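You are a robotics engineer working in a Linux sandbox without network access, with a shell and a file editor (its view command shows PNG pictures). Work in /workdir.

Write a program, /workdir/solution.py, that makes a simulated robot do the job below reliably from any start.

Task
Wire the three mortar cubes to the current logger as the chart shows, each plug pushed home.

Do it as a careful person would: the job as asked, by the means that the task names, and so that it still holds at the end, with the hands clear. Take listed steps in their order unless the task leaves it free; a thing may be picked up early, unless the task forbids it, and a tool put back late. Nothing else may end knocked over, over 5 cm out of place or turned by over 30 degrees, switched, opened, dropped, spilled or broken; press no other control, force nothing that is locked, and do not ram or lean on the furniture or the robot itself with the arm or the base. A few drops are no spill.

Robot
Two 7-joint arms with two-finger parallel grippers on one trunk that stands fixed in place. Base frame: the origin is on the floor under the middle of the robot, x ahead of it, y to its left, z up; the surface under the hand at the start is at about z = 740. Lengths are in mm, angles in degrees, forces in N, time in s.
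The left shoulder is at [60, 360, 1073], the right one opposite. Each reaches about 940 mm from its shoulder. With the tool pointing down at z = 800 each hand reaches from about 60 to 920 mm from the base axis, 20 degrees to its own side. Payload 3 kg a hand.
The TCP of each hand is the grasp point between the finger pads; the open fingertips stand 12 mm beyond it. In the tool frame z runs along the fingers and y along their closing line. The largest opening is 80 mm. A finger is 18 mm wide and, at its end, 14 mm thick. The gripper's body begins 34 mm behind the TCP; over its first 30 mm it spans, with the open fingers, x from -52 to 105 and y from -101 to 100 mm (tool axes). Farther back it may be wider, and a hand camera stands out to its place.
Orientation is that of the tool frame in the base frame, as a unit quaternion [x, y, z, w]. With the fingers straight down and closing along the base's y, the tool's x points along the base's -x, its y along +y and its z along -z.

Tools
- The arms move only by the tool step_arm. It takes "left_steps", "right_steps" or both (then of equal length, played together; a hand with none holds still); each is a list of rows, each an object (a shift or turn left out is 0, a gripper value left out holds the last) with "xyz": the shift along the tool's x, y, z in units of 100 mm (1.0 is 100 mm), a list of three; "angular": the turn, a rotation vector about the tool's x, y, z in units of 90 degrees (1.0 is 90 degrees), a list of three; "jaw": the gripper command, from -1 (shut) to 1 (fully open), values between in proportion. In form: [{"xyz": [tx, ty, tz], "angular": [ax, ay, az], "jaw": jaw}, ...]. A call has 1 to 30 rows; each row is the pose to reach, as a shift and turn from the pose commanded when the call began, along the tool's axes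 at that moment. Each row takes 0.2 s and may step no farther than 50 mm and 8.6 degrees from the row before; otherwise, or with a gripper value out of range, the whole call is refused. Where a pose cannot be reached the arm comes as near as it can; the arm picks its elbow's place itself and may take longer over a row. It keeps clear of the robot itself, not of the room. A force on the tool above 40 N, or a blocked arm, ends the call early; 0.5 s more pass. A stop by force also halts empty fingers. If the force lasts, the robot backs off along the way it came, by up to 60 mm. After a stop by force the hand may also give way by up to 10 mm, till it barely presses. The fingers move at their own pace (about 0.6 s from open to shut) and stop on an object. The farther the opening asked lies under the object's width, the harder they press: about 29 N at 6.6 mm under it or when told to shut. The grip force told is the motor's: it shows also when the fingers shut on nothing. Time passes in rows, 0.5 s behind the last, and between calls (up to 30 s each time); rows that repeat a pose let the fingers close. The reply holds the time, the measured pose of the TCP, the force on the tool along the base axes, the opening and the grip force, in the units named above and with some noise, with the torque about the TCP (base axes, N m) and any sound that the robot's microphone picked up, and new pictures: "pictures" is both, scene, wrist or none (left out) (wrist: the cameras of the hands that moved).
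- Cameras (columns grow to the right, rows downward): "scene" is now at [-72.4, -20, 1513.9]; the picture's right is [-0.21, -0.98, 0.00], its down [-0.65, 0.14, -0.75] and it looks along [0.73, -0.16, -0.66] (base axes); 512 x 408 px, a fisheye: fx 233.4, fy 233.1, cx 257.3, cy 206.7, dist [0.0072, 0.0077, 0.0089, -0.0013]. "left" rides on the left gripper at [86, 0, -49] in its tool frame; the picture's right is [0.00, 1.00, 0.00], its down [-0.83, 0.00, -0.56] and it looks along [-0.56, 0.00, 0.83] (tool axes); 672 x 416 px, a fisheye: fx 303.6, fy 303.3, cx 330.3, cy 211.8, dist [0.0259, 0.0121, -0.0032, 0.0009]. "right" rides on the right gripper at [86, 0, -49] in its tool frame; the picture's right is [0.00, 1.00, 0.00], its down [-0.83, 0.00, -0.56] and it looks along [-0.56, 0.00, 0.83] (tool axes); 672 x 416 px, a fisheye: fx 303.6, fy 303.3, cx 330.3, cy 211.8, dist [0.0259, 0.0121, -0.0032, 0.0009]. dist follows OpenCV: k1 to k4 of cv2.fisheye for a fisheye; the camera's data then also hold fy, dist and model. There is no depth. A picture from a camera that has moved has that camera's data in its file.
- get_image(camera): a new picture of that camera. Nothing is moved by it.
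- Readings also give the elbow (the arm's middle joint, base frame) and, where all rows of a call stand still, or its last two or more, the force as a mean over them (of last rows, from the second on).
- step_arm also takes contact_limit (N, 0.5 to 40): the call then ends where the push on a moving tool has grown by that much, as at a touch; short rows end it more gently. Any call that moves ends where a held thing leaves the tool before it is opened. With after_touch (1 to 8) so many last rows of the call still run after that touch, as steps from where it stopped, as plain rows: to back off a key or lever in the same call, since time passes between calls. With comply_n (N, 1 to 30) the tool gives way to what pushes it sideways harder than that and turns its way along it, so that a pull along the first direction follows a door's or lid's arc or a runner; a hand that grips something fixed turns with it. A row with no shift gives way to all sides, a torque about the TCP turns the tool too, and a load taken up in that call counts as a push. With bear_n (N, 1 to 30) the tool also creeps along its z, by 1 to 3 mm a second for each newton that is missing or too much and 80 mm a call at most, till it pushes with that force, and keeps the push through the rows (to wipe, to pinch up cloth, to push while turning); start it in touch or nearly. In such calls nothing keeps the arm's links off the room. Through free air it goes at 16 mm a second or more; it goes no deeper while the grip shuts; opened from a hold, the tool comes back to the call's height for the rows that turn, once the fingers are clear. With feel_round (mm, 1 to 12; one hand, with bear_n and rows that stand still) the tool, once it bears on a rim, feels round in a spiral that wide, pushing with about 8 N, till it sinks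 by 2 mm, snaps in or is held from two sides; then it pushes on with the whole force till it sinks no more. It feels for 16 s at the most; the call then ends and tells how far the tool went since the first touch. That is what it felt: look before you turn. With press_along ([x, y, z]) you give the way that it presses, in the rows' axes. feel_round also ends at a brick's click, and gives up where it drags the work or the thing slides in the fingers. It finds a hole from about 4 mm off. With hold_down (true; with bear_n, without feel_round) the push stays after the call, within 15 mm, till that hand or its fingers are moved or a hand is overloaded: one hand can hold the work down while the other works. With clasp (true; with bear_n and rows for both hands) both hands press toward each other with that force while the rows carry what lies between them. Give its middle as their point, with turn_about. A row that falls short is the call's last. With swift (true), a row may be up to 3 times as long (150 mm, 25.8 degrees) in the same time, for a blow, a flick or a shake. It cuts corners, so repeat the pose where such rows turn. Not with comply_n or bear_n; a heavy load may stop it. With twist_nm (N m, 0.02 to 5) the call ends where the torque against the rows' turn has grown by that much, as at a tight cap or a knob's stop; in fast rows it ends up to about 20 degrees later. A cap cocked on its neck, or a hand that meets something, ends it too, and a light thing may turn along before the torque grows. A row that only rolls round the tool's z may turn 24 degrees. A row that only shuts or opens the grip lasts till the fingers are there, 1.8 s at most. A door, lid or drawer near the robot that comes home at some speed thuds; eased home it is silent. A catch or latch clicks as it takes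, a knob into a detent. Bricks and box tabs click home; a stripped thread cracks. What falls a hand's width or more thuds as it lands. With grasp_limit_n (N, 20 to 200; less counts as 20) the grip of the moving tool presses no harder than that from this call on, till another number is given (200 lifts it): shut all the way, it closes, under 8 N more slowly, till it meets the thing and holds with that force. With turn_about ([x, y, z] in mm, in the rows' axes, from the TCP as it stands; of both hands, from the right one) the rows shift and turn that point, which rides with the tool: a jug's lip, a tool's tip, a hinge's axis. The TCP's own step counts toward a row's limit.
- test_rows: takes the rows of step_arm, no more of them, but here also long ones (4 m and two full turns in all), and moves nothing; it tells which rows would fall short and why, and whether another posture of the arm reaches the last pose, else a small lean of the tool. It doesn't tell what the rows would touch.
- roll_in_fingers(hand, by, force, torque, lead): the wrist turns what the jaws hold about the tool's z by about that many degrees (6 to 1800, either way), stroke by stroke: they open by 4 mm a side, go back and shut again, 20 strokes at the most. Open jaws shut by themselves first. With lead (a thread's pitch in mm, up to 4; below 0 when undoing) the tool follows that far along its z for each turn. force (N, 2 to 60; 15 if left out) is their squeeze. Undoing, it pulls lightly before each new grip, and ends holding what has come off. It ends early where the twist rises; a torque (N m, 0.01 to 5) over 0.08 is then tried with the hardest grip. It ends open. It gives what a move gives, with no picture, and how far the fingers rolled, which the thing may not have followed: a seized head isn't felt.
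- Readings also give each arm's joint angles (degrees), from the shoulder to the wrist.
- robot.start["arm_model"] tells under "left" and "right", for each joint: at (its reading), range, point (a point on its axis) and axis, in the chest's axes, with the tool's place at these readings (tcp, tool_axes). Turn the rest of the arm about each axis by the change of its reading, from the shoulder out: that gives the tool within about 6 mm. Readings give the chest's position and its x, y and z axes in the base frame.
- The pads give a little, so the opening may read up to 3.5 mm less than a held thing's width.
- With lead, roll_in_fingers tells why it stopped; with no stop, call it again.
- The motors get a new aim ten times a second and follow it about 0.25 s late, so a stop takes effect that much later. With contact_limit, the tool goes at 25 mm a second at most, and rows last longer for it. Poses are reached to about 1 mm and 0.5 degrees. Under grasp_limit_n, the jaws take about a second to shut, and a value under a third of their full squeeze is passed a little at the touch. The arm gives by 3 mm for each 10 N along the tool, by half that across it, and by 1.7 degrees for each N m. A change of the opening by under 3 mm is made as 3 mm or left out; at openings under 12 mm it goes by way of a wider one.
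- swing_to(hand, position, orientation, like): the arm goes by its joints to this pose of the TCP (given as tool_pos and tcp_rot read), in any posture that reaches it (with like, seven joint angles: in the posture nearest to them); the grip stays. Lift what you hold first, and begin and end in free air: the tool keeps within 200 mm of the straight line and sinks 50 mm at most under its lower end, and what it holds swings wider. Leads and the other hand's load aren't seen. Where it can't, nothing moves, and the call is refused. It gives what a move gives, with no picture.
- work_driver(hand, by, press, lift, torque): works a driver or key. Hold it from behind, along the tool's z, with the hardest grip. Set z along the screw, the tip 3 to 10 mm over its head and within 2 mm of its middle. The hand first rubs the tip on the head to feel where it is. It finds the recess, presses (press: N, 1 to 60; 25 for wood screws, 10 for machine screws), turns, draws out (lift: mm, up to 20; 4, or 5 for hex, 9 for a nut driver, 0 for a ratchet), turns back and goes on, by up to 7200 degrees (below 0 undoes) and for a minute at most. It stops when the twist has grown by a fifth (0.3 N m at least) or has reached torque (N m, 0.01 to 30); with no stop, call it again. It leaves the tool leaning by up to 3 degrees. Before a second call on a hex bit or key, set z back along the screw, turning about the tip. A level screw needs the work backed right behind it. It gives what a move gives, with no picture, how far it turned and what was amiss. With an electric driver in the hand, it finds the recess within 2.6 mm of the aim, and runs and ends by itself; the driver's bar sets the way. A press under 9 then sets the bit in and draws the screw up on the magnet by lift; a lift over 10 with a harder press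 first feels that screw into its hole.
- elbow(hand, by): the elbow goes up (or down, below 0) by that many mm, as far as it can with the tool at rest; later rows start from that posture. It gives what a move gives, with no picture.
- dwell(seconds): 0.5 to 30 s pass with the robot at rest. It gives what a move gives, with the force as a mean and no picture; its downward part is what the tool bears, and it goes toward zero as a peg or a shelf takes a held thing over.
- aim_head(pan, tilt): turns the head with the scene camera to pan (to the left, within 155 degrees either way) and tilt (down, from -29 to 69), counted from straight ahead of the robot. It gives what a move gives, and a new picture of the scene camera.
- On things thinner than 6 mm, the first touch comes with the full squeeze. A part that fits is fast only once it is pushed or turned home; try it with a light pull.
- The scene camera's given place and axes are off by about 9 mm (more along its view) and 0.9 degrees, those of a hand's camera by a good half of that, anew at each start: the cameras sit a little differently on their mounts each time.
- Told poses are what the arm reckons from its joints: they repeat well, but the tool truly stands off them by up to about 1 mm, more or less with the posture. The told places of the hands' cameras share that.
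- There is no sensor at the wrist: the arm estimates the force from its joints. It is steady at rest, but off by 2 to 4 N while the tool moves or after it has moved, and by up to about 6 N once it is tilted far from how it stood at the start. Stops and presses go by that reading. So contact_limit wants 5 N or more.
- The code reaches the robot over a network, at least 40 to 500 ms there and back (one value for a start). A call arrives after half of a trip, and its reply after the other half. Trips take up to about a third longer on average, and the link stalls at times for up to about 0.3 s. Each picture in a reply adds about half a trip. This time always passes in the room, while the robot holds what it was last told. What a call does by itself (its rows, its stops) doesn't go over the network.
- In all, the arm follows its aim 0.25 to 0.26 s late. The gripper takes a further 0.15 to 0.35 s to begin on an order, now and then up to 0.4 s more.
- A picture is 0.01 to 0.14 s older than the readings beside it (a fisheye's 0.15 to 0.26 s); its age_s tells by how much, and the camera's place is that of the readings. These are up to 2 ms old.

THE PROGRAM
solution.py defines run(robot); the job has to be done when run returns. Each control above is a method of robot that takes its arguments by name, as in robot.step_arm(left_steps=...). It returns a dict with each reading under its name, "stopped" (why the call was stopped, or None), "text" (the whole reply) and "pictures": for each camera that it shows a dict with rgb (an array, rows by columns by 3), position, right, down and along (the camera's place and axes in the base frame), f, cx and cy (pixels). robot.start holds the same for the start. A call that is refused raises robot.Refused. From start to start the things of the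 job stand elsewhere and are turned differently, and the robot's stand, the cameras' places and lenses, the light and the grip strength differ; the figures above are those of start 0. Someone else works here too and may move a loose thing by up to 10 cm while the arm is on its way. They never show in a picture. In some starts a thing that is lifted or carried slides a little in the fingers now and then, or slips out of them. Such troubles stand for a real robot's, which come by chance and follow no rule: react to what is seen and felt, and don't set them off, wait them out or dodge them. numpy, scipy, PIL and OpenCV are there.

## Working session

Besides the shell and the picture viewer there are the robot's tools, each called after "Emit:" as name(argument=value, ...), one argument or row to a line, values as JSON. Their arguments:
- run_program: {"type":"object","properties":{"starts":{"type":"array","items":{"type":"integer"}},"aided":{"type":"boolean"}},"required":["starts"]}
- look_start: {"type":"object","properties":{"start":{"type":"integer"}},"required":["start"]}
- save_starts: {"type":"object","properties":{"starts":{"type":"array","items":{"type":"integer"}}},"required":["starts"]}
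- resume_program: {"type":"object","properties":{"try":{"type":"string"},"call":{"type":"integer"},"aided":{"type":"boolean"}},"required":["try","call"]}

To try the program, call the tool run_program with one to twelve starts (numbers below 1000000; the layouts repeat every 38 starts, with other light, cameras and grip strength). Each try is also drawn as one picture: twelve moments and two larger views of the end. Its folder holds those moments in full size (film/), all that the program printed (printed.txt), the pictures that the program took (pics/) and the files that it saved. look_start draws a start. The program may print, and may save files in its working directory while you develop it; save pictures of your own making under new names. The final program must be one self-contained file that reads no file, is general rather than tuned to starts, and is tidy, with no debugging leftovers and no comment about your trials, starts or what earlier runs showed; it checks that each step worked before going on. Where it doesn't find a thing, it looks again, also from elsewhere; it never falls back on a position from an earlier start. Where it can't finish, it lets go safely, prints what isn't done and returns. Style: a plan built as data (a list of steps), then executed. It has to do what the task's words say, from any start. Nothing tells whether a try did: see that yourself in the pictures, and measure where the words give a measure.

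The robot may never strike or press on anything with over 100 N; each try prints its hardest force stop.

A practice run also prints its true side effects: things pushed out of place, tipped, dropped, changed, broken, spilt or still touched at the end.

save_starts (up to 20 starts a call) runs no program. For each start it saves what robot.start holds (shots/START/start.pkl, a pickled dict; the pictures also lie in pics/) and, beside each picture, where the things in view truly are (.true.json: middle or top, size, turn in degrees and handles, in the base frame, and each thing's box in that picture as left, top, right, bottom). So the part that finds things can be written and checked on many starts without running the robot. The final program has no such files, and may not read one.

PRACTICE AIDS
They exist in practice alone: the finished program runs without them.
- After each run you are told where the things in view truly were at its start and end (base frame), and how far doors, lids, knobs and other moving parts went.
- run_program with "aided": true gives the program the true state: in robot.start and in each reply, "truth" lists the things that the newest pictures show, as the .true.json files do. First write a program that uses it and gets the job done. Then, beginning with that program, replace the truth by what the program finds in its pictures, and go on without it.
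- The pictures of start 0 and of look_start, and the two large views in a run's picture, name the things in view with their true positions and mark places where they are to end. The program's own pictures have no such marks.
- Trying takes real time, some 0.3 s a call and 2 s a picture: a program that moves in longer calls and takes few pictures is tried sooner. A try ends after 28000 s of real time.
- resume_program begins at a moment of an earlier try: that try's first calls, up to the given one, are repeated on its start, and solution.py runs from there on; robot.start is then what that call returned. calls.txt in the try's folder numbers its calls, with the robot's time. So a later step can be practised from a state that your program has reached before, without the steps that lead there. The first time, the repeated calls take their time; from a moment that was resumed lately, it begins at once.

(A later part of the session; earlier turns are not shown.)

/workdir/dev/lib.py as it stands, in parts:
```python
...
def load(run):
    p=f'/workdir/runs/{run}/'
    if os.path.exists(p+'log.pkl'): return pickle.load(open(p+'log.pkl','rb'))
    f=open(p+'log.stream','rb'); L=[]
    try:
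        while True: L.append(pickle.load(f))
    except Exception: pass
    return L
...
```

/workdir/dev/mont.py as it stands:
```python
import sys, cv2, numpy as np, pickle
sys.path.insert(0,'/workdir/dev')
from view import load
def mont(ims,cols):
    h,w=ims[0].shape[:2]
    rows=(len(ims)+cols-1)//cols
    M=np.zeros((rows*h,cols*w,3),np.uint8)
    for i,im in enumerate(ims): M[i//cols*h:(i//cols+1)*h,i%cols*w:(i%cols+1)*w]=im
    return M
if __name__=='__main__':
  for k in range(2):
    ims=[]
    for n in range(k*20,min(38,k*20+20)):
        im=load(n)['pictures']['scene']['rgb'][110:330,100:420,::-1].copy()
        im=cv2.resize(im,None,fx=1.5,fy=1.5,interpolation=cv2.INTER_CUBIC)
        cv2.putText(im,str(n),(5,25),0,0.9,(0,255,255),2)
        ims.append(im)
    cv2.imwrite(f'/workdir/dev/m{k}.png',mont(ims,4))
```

View /workdir/dev/m0.png

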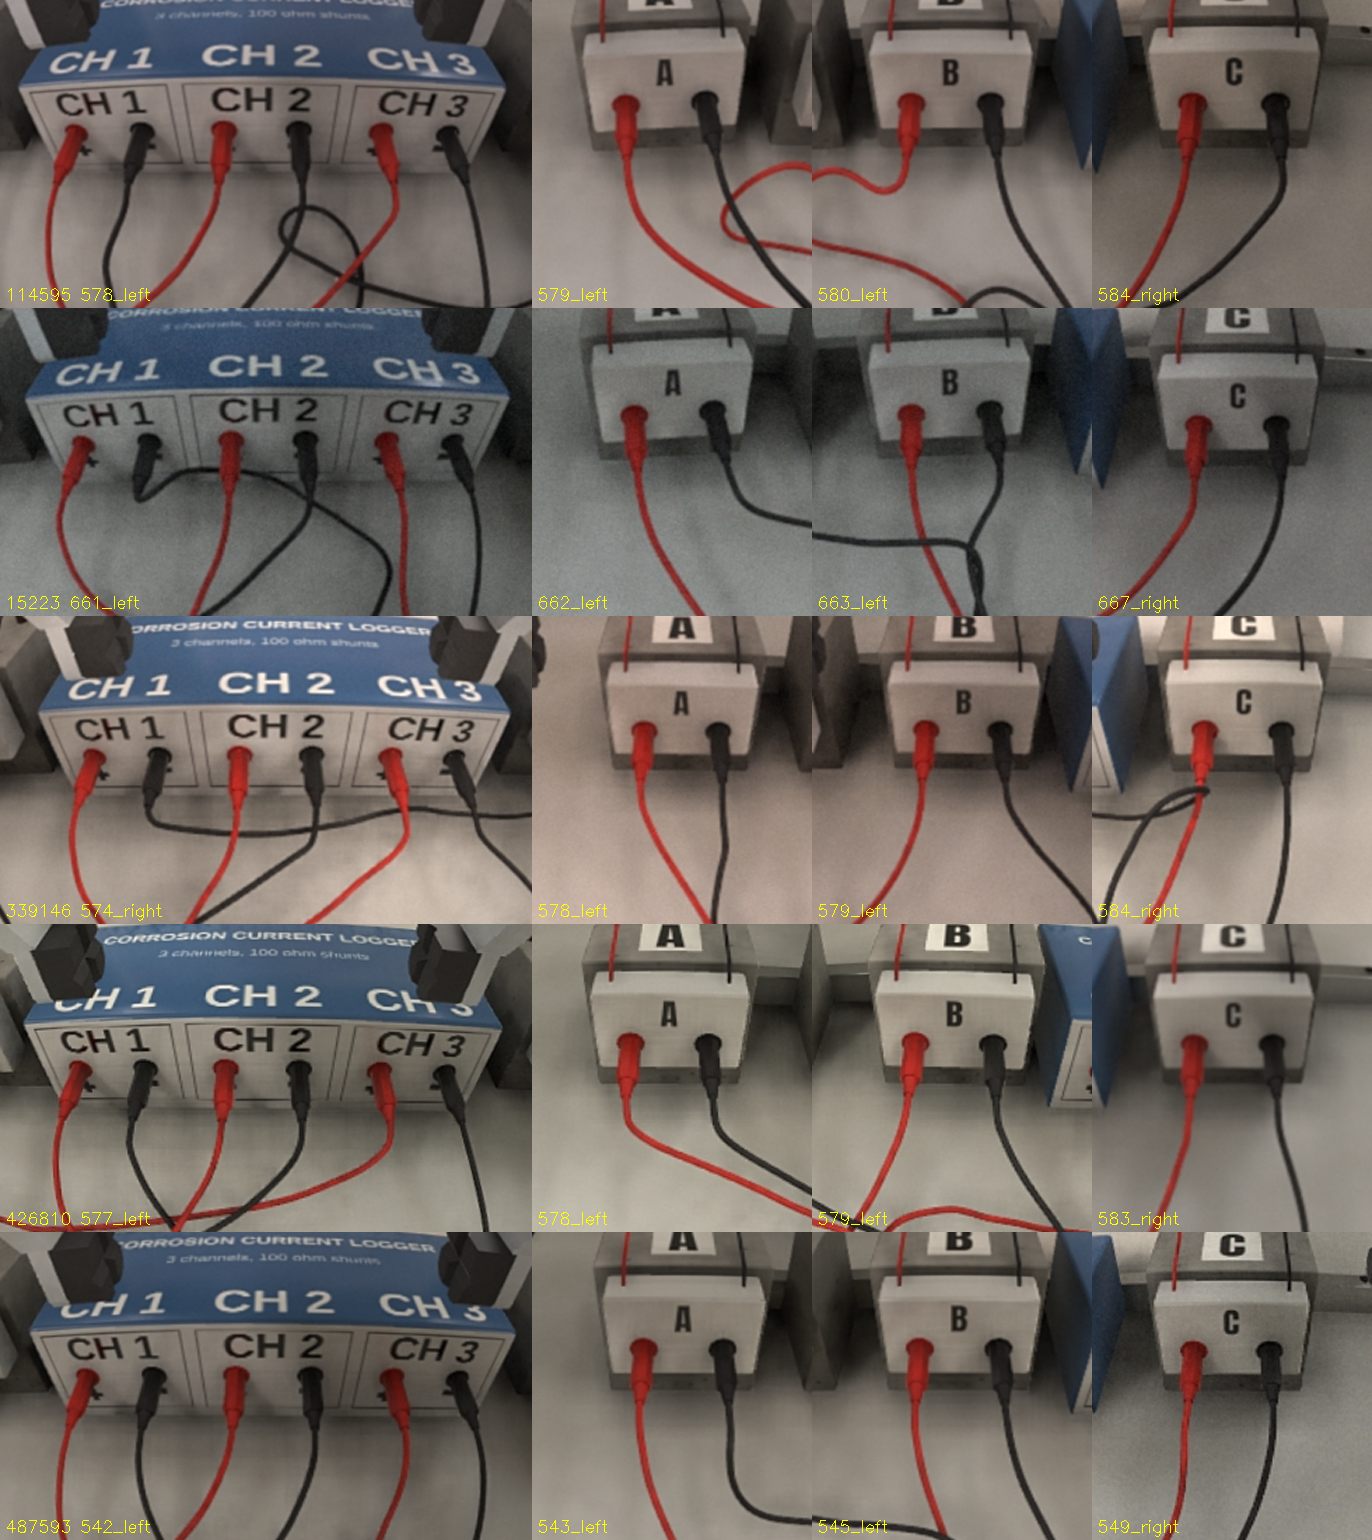

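View /workdir/dev/m1.png

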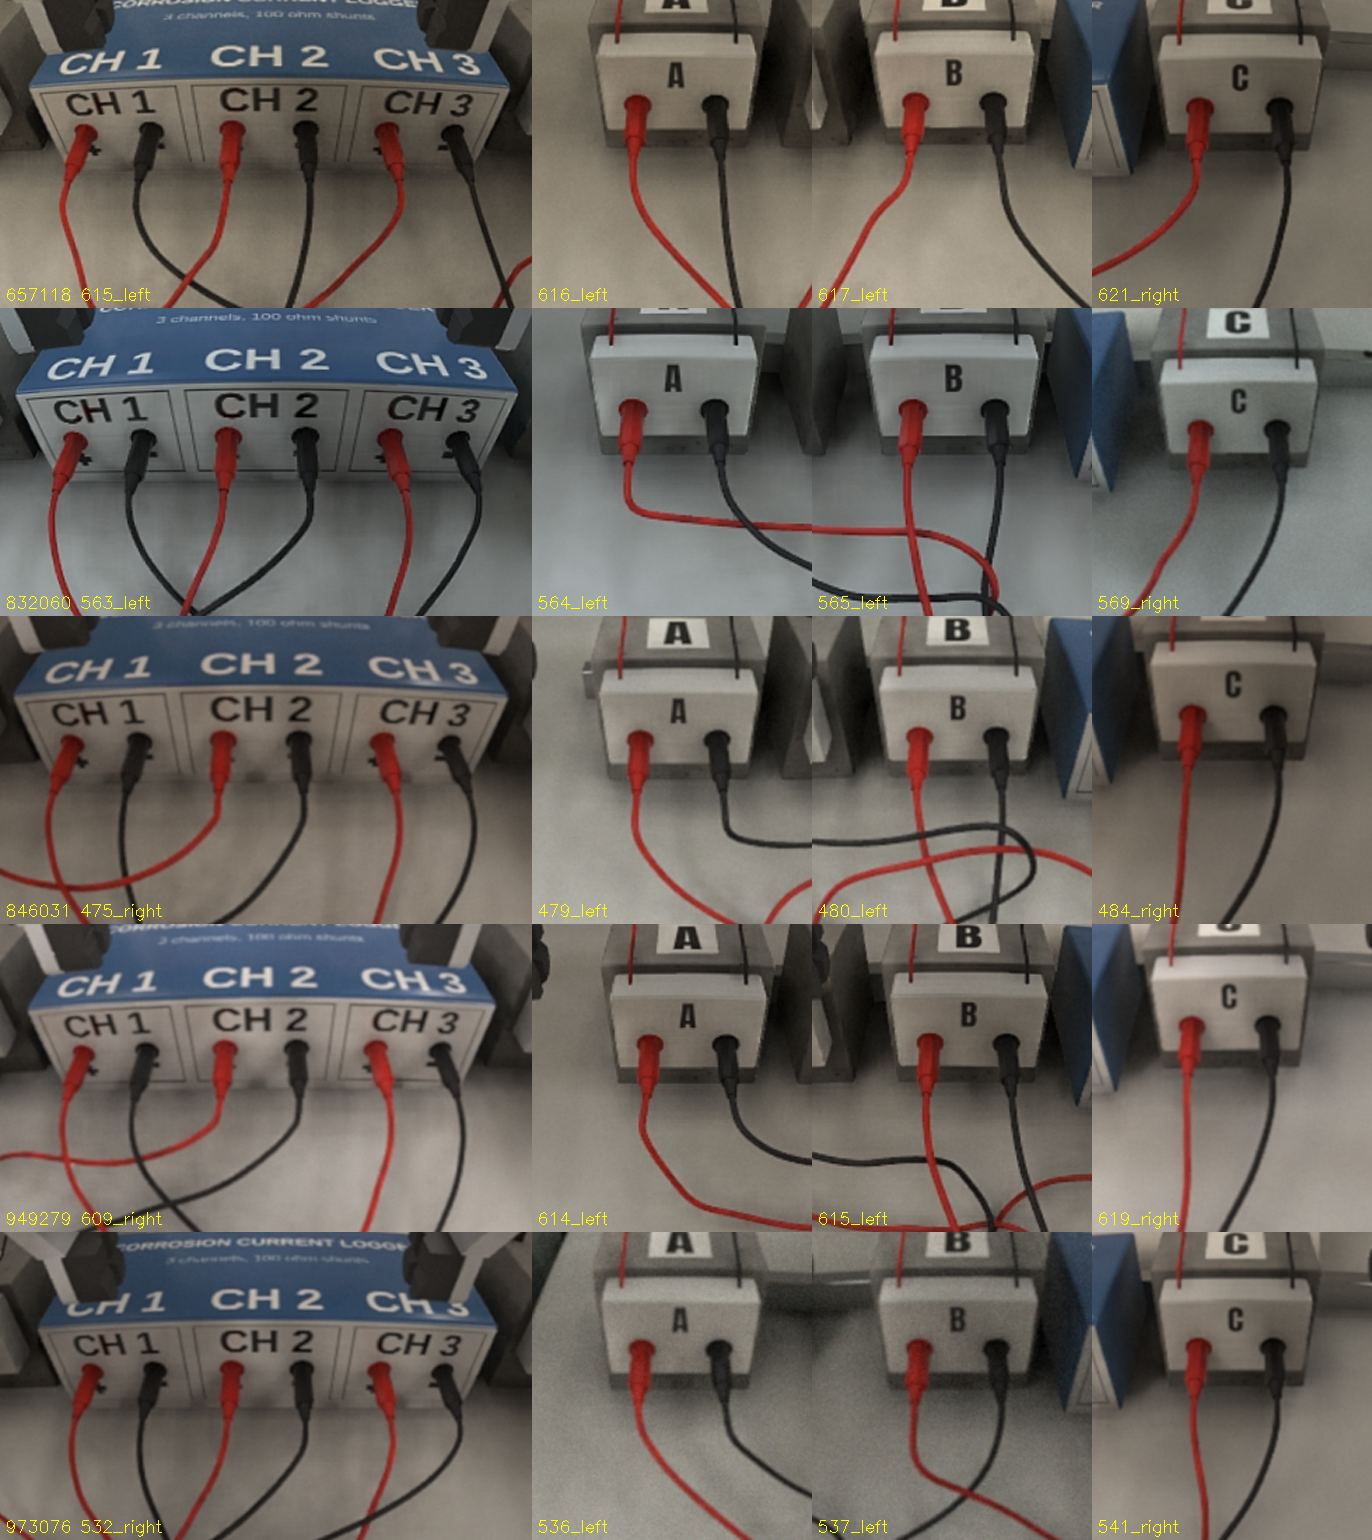

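```bash
cd /workdir/runs/032_start832060; cat pics/$(ls pics | grep json | sed -n 10p) | head -c 700; echo; python3 - <<'EOF'
import glob,json,os
C=[l.split() for l in open('calls.txt')]
t=[0]+[float(c[1]) for c in C]
print(len(C))
line=''
for i,c in enumerate(C):
    line+=f" {c[0]}{'w' if c[3]=='swing_to' else '' if c[3]=='step_arm' else '?'}:{t[i+1]-t[i]:.1f}"
    if (i+1)%20==0: print(f"{t[i+1]:.0f}s",line); line=''
print(line)
P=sorted(glob.glob('pics/*.json'),key=lambda p:int(os.path.basename(p).split('_')[0]))
print(' | '.join(f"{os.path.basename(p)[:5]} "+','.join(str(round(v)) for v in json.load(open(p)).get('position',[])) for p in P))
EOF
```

```text
{"position": [484.2, 376.0, 909.2], "right": [0.5724, 0.8199, 0.002], "down": [0.5328, -0.3739, 0.7592], "along": [0.6232, -0.4335, -0.6509], "f": 303.6, "cx": 330.3, "cy": 211.8, "fy": 303.3, "dist": [0.0259, 0.0121, -0.0032, 0.0009], "model": "fisheye", "age_s": 0.215}
513
51s  1w:1.9 2w:2.0 3:1.1 4:2.5 5:2.4 6:2.3 7:3.1 8:2.5 9:3.7 10w:2.3 11:2.3 12w:2.9 13w:2.7 14:1.1 15w:3.8 16:1.5 17:3.0 18:4.5 19:2.8 20:2.6
104s  21:1.0 22:3.5 23:6.0 24:7.2 25:1.1 26:3.1 27:3.9 28:1.9 29:5.0 30:1.3 31:1.0 32:2.2 33:1.6 34:1.9 35:2.3 36:3.1 37:3.3 38:1.3 39:1.1 40:1.3
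168s  41w:1.7 42w:2.7 43:1.6 44w:3.8 45:1.5 46:5.0 47:4.5 48:2.8 49:2.4 50:0.9 51:3.5 52:5.9 53:10.4 54:1.1 55:3.2 56:4.6 57:1.9 58:4.4 59:1.3 60:1.1
215s  61:1.7 62:1.6 63:1.9 64:4.7 65:1.9 66:1.3 67:1.1 68:1.2 69w:3.3 70w:2.9 71:1.3 72:2.0 73w:1.5 74w:2.7 75:1.6 76w:4.1 77:2.1 78:2.5 79:4.3 80:2.6
274s  81:2.4 82:0.9 83:3.0 84:1.7 85:1.3 86:1.1 87w:2.0 88w:2.8 89:1.1 90w:3.7 91:2.3 92:3.9 93:4.6 94:2.7 95:2.2 96:0.9 97:3.1 98:2.2 99:5.5 100:12.0
321s  101:1.1 102:3.0 103:3.8 104:1.8 105:5.5 106:1.3 107:1.1 108:2.3 109:1.4 110:1.9 111:6.7 112:1.2 113:3.2 114:1.4 115:1.1 116:1.0 117w:2.1 118:1.9 119:2.1 120:2.9
369s  121:2.5 122:1.9 123:2.3 124:3.1 125:3.4 126:1.3 127:1.1 128:1.5 129:2.0 130w:1.8 131w:2.8 132:1.0 133w:3.9 134:2.1 135:1.8 136w:3.9 137w:3.1 138:1.6 139:4.4 140:2.6
423s  141:2.4 142:0.9 143:3.1 144:6.1 145:3.6 146:5.6 147:0.9 148:3.3 149:1.5 150:1.3 151:1.1 152w:2.0 153w:2.7 154:1.7 155w:3.9 156:2.1 157:2.6 158:4.5 159:2.8 160:2.1
476s  161:0.9 162:3.8 163:5.8 164:3.1 165:1.1 166:3.4 167:4.5 168:1.9 169:6.2 170:1.3 171:1.2 172:2.3 173:1.3 174:1.2 175:1.2 176w:2.7 177w:2.8 178:1.3 179:3.0 180:3.8
528s  181:2.4 182:2.1 183:6.7 184:2.9 185:2.8 186:1.3 187:1.1 188:1.6 189:2.1 190:2.0 191w:2.9 192w:2.9 193:1.2 194:3.7 195:2.5 196:2.1 197:2.6 198:2.0 199:3.3 200:3.6
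580s  201:1.3 202:1.1 203:1.2 204w:2.9 205w:3.0 206:1.3 207:2.0 208w:2.3 209w:3.0 210:2.3 211w:4.2 212:1.5 213:4.6 214:4.6 215:2.8 216:2.3 217:0.9 218:3.7 219:3.2 220:3.8
629s  221:3.7 222:1.1 223:3.1 224:4.7 225:2.0 226:5.9 227:1.9 228:1.7 229:1.9 230:2.4 231:2.9 232:1.3 233:1.1 234:1.1 235w:1.8 236w:2.8 237:1.7 238w:4.1 239:1.7 240:2.5
681s  241:4.3 242:2.7 243:2.3 244:0.9 245:2.3 246:1.7 247:1.3 248:1.1 249w:2.2 250w:2.7 251:1.1 252w:4.1 253:1.7 254:2.7 255:4.6 256:2.7 257:2.4 258:0.9 259:3.7 260:6.1
736s  261:3.0 262:5.3 263:2.5 264:0.9 265:2.0 266:1.5 267:1.3 268:1.1 269w:2.2 270w:2.8 271:1.6 272w:3.7 273:1.5 274:5.8 275:4.6 276:2.7 277:2.5 278:0.9 279:3.9 280:6.0
793s  281:11.7 282:1.2 283:3.1 284:3.9 285:2.0 286:6.0 287:1.4 288:1.0 289:2.2 290:1.6 291:1.9 292:2.5 293:3.2 294:3.4 295:1.3 296:1.3 297:1.1 298w:2.5 299w:2.9 300:2.5
855s  301w:3.6 302:1.5 303:4.8 304:4.5 305:2.8 306:2.2 307:0.9 308:3.4 309:5.8 310:8.5 311:1.2 312:3.1 313:4.6 314:1.9 315:5.5 316:1.3 317:1.1 318:1.9 319:1.7 320:1.9
911s  321:2.8 322:3.1 323:3.3 324:1.3 325:1.3 326:1.1 327w:1.6 328w:2.9 329:2.1 330w:4.0 331:1.8 332:2.6 333:4.6 334:2.7 335:2.6 336:0.9 337:3.3 338:6.0 339:6.9 340:1.1
959s  341:3.3 342:3.9 343:1.9 344:5.9 345:1.3 346:1.1 347:2.3 348:1.5 349:1.9 350:2.4 351:3.2 352:3.5 353:1.3 354:1.1 355:1.1 356w:1.9 357w:2.7 358:1.7 359w:3.5 360:1.9
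1016s  361:4.1 362:4.4 363:2.6 364:2.6 365:0.9 366:3.3 367:6.1 368:3.7 369:5.1 370:0.9 371:2.9 372:1.5 373:1.1 374:1.1 375w:2.7 376w:2.9 377:1.6 378w:3.4 379:2.2 380:4.2
1079s  381:4.5 382:2.8 383:2.4 384:0.9 385:3.5 386:6.0 387:10.7 388:1.1 389:3.2 390:3.9 391:2.0 392:4.9 393:1.5 394:1.2 395:2.1 396:1.6 397:1.9 398:2.4 399:3.1 400:3.1
1143s  401:1.3 402:1.1 403:1.1 404w:1.8 405w:2.8 406:2.1 407w:3.5 408:2.1 409:3.8 410:4.6 411:2.7 412:2.4 413:0.9 414:8.7 415:2.2 416:5.5 417:8.2 418:1.1 419:3.2 420:4.6
1197s  421:2.0 422:5.1 423:1.8 424:1.3 425:1.1 426:1.1 427w:1.6 428w:2.8 429:1.7 430w:3.4 431:1.7 432:4.3 433:4.4 434:2.6 435:2.5 436:0.9 437:2.7 438:6.1 439:2.5 440:5.0
1254s  441:0.9 442:3.1 443:1.6 444:1.0 445:1.2 446w:3.2 447w:2.8 448:1.6 449w:3.4 450:1.5 451:4.8 452:4.6 453:2.7 454:2.4 455:0.8 456:3.6 457:6.0 458:7.4 459:1.1 460:3.2
1298s  461:3.9 462:2.0 463:4.7 464:1.3 465:1.1 466:2.3 467:1.6 468:1.8 469:2.8 470:1.8 471:1.9 472:1.4 473:1.2 474:1.1 475w:1.8 476w:2.8 477:1.6 478w:3.3 479:1.7 480:3.8
1359s  481:4.5 482:2.8 483:2.6 484:0.9 485:3.9 486:2.3 487:5.3 488:1.5 489:10.0 490:1.1 491:3.1 492:4.7 493:2.0 494:5.4 495:1.3 496:1.1 497:1.9 498:1.7 499:1.9 500:2.7
 501:3.1 502:3.5 503:1.3 504:1.3 505:1.5 506:4.4 507:3.1 508:2.6 509w:2.5 510w:2.7 511:1.3 512:2.1 513w:2.5
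000_l 512,251,1138 | 000_s -80,-1,1498 | 000_r 520,-250,1094 | 003_l 381,161,987 | 003_r 382,-159,988 | 004_r 518,-240,939 | 004_l 518,60,938 | 006_l 497,310,938 | 006_r 517,-20,938 | 007_l 484,376,909 | 007_r 505,-185,910 | 008_l 514,150,938 | 008_r 513,-111,938 | 010_r 467,-156,914 | 010_l 457,237,914 | 014_l 592,42,994 | 018_r 540,-138,1073 | 018_l 541,183,1073 | 021_r 517,-144,973 | 023_r 450,-215,846 | 034_r 569,-208,938 | 035_r 598,-238,913 | 036_r 598,-238,840 | 058_r 540,-139,1073 | 058_l 541,182,1073 | 060_r 512,-120,973 | 063_r 568,-209,828 | 073_r 538,88,919 | 074_r 568,112,893 | 075_r 568,112,802 | 094_l 555,6,956 | 098_l 550,185,1072 | 098_r 549,-135,1073 | 101_l 628,-16,972 | 115_l 550,185,1072 | 115_r 550,-135,1074 | 117_l 591,-29,972 | 120_l 598,-133,846 | 130_l 524,214,937 | 131_l 553,241,911 | 132_l 554,241,844 | 149_l 574,265,956 | 160_l 576,262,956 | 165_r 550,-135,1073 | 165_l 550,184,1072 | 167_r 650,-28,974 | 190_l 550,185,1072 | 190_r 550,-135,1074 | 192_r 629,13,973 | 194_r 554,-37,847 | 202_r 526,-26,938 | 203_r 556,-62,913 | 204_r 556,-62,824 | 216_l 554,36,956 | 227_l 597,27,955 | 228_l 574,28,955 | 247_l 580,29,955 | 251_l 574,178,1072 | 251_r 574,-142,1073 | 253_l 618,114,972 | 255_l 652,211,836 | 264_l 565,70,928 | 265_l 595,40,903 | 266_l 595,40,811 | 280_l 574,178,1072 | 280_r 573,-141,1073 | 282_l 653,83,972 | 295_r 573,-142,1073 | 295_l 574,178,1073 | 297_l 631,79,972 | 300_l 551,22,845 | 317_l 574,178,1072 | 317_r 574,-141,1074 | 319_l 577,98,973 | 321_l 668,136,846 | 329_l 566,365,938 | 330_l 597,395,912 | 331_l 597,396,841 | 348_l 573,178,1072 | 348_r 574,-142,1074 | 350_l 575,197,972 | 352_l 625,284,846 | 360_l 568,26,937 | 361_l 599,-4,912 | 362_l 599,-4,823 | 379_l 574,178,1072 | 379_r 573,-142,1073 | 381_l 670,168,973 | 383_l 575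,189,846 | 390_l 567,321,937 | 391_l 598,354,912 | 393_l 599,354,840 | 409_r 574,-142,1073 | 409_l 574,178,1072 | 411_r 578,0,973 | 429_r 573,-142,1073 | 429_l 573,178,1072 | 431_r 568,72,973 | 434_r 581,-25,847 | 441_r 568,-164,938 | 442_r 600,-194,912 | 443_r 600,-194,841 | 460_r 573,-142,1074 | 460_l 574,178,1072 | 462_l 556,-3,972 | 464_l 547,-108,846 | 473_l 563,104,938 | 474_l 593,134,913 | 475_l 594,134,824 | 484_r 574,-142,1073 | 484_l 574,177,1072 | 486_l 510,89,973 | 504_l 574,178,1073 | 504_r 574,-142,1073 | 506_l 548,100,972 | 508_l 594,187,846 | 515_l 568,232,937 | 516_l 598,263,913 | 517_l 599,262,841 | 534_l 574,178,1072 | 534_r 574,-142,1073 | 536_l 502,88,973 | 538_l 492,184,846 | 548_l 571,-23,938 | 549_l 601,-53,913 | 550_l 601,-54,820 | 563_l 575,17,956 | 564_l 575,380,957 | 565_l 576,240,956 | 569_r 576,-214,956
```

```bash
cd /workdir/dev; cat > t60.py <<'EOF'
from lib import *
import re, collections
N=collections.Counter()
for r in sorted(glob.glob('/workdir/runs/02[3-7]_*')+glob.glob('/workdir/runs/031_*')):
    run=os.path.basename(r); L=load(run)
    for c,(n,kw,rep) in enumerate(L):
        if kw.get('bear_n')==29.0:
            h='left' if 'left_steps' in kw else 'right'; prev=L[c-1]
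            second=prev[1].get('bear_n')==29.0; pst='passed its limit' in str(prev[2].get('stopped'))
            m=re.search(r'row (\d+).*passed its limit at (\d+)',str(rep.get('stopped')))
            N[(second,pst,bool(m),'snap' in str(rep.get('heard')))]+=1
            if m or pst:
                f=lambda R:np.array(R[h+'_contact_force'])[0]
                hard=re.search(r'hardest at (\d+)',rep['text'])
                print(run,c+1,'2nd' if second else '1st','after stop' if pst else '',m and ('row',m[1],m[2]),'hardest',hard and hard[1],'dt %.1f'%(rep['t']-prev[2]['t']),'F0 %.0f F1 %.0f'%(f(prev[2]),f(rep)),'dx %.1f'%(rep[h+'_tool_pos'][0]-prev[2][h+'_tool_pos'][0]),rep.get('heard'))
for k,v in sorted(N.items()): print('second,afterstop,stopped,snap',k,v)
EOF
python3 t60.py
```

```text
023_start39 330 1st after stop None hardest 40 dt 3.1 F0 -4 F1 -29 dx 9.8 snap
023_start46 334 1st  ('row', '6', '40') hardest 40 dt 2.0 F0 -5 F1 1 dx 3.1 snap
023_start48 154 1st  ('row', '5', '40') hardest 40 dt 1.5 F0 -8 F1 -7 dx 1.2 None
023_start48 155 2nd after stop None hardest 40 dt 3.0 F0 -7 F1 -30 dx 6.8 snap
023_start55 277 1st  ('row', '9', '40') hardest 40 dt 2.3 F0 -6 F1 -3 dx 4.9 None
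023_start55 278 2nd after stop None hardest 40 dt 3.0 F0 -3 F1 -30 dx 11.0 snap
023_start58 529 1st  ('row', '6', '56') hardest 56 dt 1.6 F0 2 F1 -3 dx 2.9 None
023_start58 530 2nd after stop None hardest 56 dt 3.0 F0 -3 F1 -30 dx 6.1 snap
023_start59 656 1st  ('row', '6', '40') hardest 40 dt 1.6 F0 -3 F1 -4 dx 0.7 None
023_start59 657 2nd after stop ('row', '7', '40') hardest 40 dt 1.8 F0 -4 F1 -4 dx 0.8 None
024_start22 190 1st  ('row', '5', '40') hardest 40 dt 1.7 F0 -5 F1 -4 dx 0.9 None
024_start22 191 2nd after stop None hardest 40 dt 3.3 F0 -4 F1 -29 dx 3.8 snap
024_start33 194 1st  ('row', '9', '40') hardest 40 dt 2.2 F0 -8 F1 -6 dx 5.9 None
024_start33 195 2nd after stop None hardest 40 dt 2.9 F0 -6 F1 -28 dx 6.9 snap
026_start37 463 1st  ('row', '5', '40') hardest 40 dt 1.5 F0 -7 F1 -8 dx 1.2 None
026_start37 464 2nd after stop None hardest 40 dt 3.0 F0 -8 F1 -30 dx 6.2 snap
026_start38 264 1st  ('row', '6', '40') hardest 40 dt 1.7 F0 -8 F1 -6 dx 1.7 None
026_start38 265 2nd after stop ('row', '7', '40') hardest 40 dt 1.9 F0 -6 F1 -5 dx 2.5 snap
026_start40 256 1st  ('row', '6', '40') hardest 40 dt 1.6 F0 -10 F1 -8 dx 4.0 snap
026_start42 298 1st  ('row', '9', '40') hardest 40 dt 2.7 F0 -6 F1 -3 dx 6.9 None
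026_start42 299 2nd after stop None hardest 40 dt 3.4 F0 -3 F1 -29 dx 4.9 snap
026_start49 318 1st  ('row', '5', '40') hardest 40 dt 1.6 F0 -4 F1 -2 dx 2.2 None
026_start49 319 2nd after stop ('row', '5', '43') hardest 43 dt 1.7 F0 -2 F1 -5 dx 1.7 snap
027_start126 245 1st  ('row', '6', '44') hardest 44 dt 1.7 F0 -5 F1 -4 dx 2.0 None
027_start126 246 2nd after stop None hardest 44 dt 3.0 F0 -4 F1 -28 dx 5.1 snap
027_start127 462 1st  ('row', '7', '40') hardest 40 dt 1.9 F0 -8 F1 -7 dx 5.4 None
027_start127 463 2nd after stop None hardest 40 dt 3.0 F0 -7 F1 -29 dx 5.7 snap
027_start129 334 1st  ('row', '6', '40') hardest 40 dt 1.8 F0 -6 F1 -6 dx 1.5 None
027_start129 335 2nd after stop None hardest 40 dt 3.1 F0 -6 F1 -28 dx 5.3 snap
027_start129 420 1st after stop None hardest 40 dt 3.1 F0 -4 F1 -23 dx 10.7 snap
027_start134 545 1st  ('row', '5', '40') hardest 40 dt 1.7 F0 -6 F1 -1 dx 2.7 snap
027_start135 75 1st  ('row', '6', '40') hardest 40 dt 1.8 F0 -4 F1 -4 dx 5.5 snap
027_start135 257 1st  ('row', '5', '40') hardest 40 dt 1.7 F0 -4 F1 -3 dx 2.0 None
027_start135 258 2nd after stop ('row', '6', '44') hardest 44 dt 1.6 F0 -3 F1 -4 dx 2.0 snap
031_start161 236 1st  ('row', '9', '40') hardest 40 dt 2.4 F0 -9 F1 -3 dx 6.9 snap
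031_start161 551 1st  ('row', '6', '40') hardest 40 dt 1.7 F0 -3 F1 -4 dx 5.3 snap
031_start161 583 1st  ('row', '5', '40') hardest 40 dt 1.6 F0 -6 F1 -4 dx 1.9 None
031_start161 584 2nd after stop None hardest 40 dt 3.0 F0 -4 F1 -28 dx 5.2 snap
031_start168 459 1st  ('row', '6', '40') hardest 40 dt 2.0 F0 -0 F1 3 dx 3.2 snap
031_start173 122 1st  ('row', '7', '44') hardest 44 dt 2.2 F0 -7 F1 -7 dx 2.1 None
031_start173 123 2nd after stop None hardest 44 dt 3.3 F0 -7 F1 -28 dx 5.8 snap
031_start199 514 1st  ('row', '7', '45') hardest 45 dt 1.9 F0 -6 F1 -4 dx 2.4 None
031_start199 515 2nd after stop None hardest 45 dt 3.0 F0 -4 F1 -28 dx 6.8 snap
031_start199 715 1st  ('row', '5', '40') hardest 45 dt 1.5 F0 -3 F1 -2 dx 0.9 None
031_start199 716 2nd after stop None hardest 45 dt 3.0 F0 -2 F1 -28 dx 5.5 snap
second,afterstop,stopped,snap (False, False, False, False) 58
second,afterstop,stopped,snap (False, False, False, True) 263
second,afterstop,stopped,snap (False, False, True, False) 18
second,afterstop,stopped,snap (False, False, True, True) 7
second,afterstop,stopped,snap (False, True, False, True) 2
second,afterstop,stopped,snap (True, False, False, False) 42
second,afterstop,stopped,snap (True, False, False, True) 4
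second,afterstop,stopped,snap (True, True, False, True) 14
second,afterstop,stopped,snap (True, True, True, False) 1
second,afterstop,stopped,snap (True, True, True, True) 3
```

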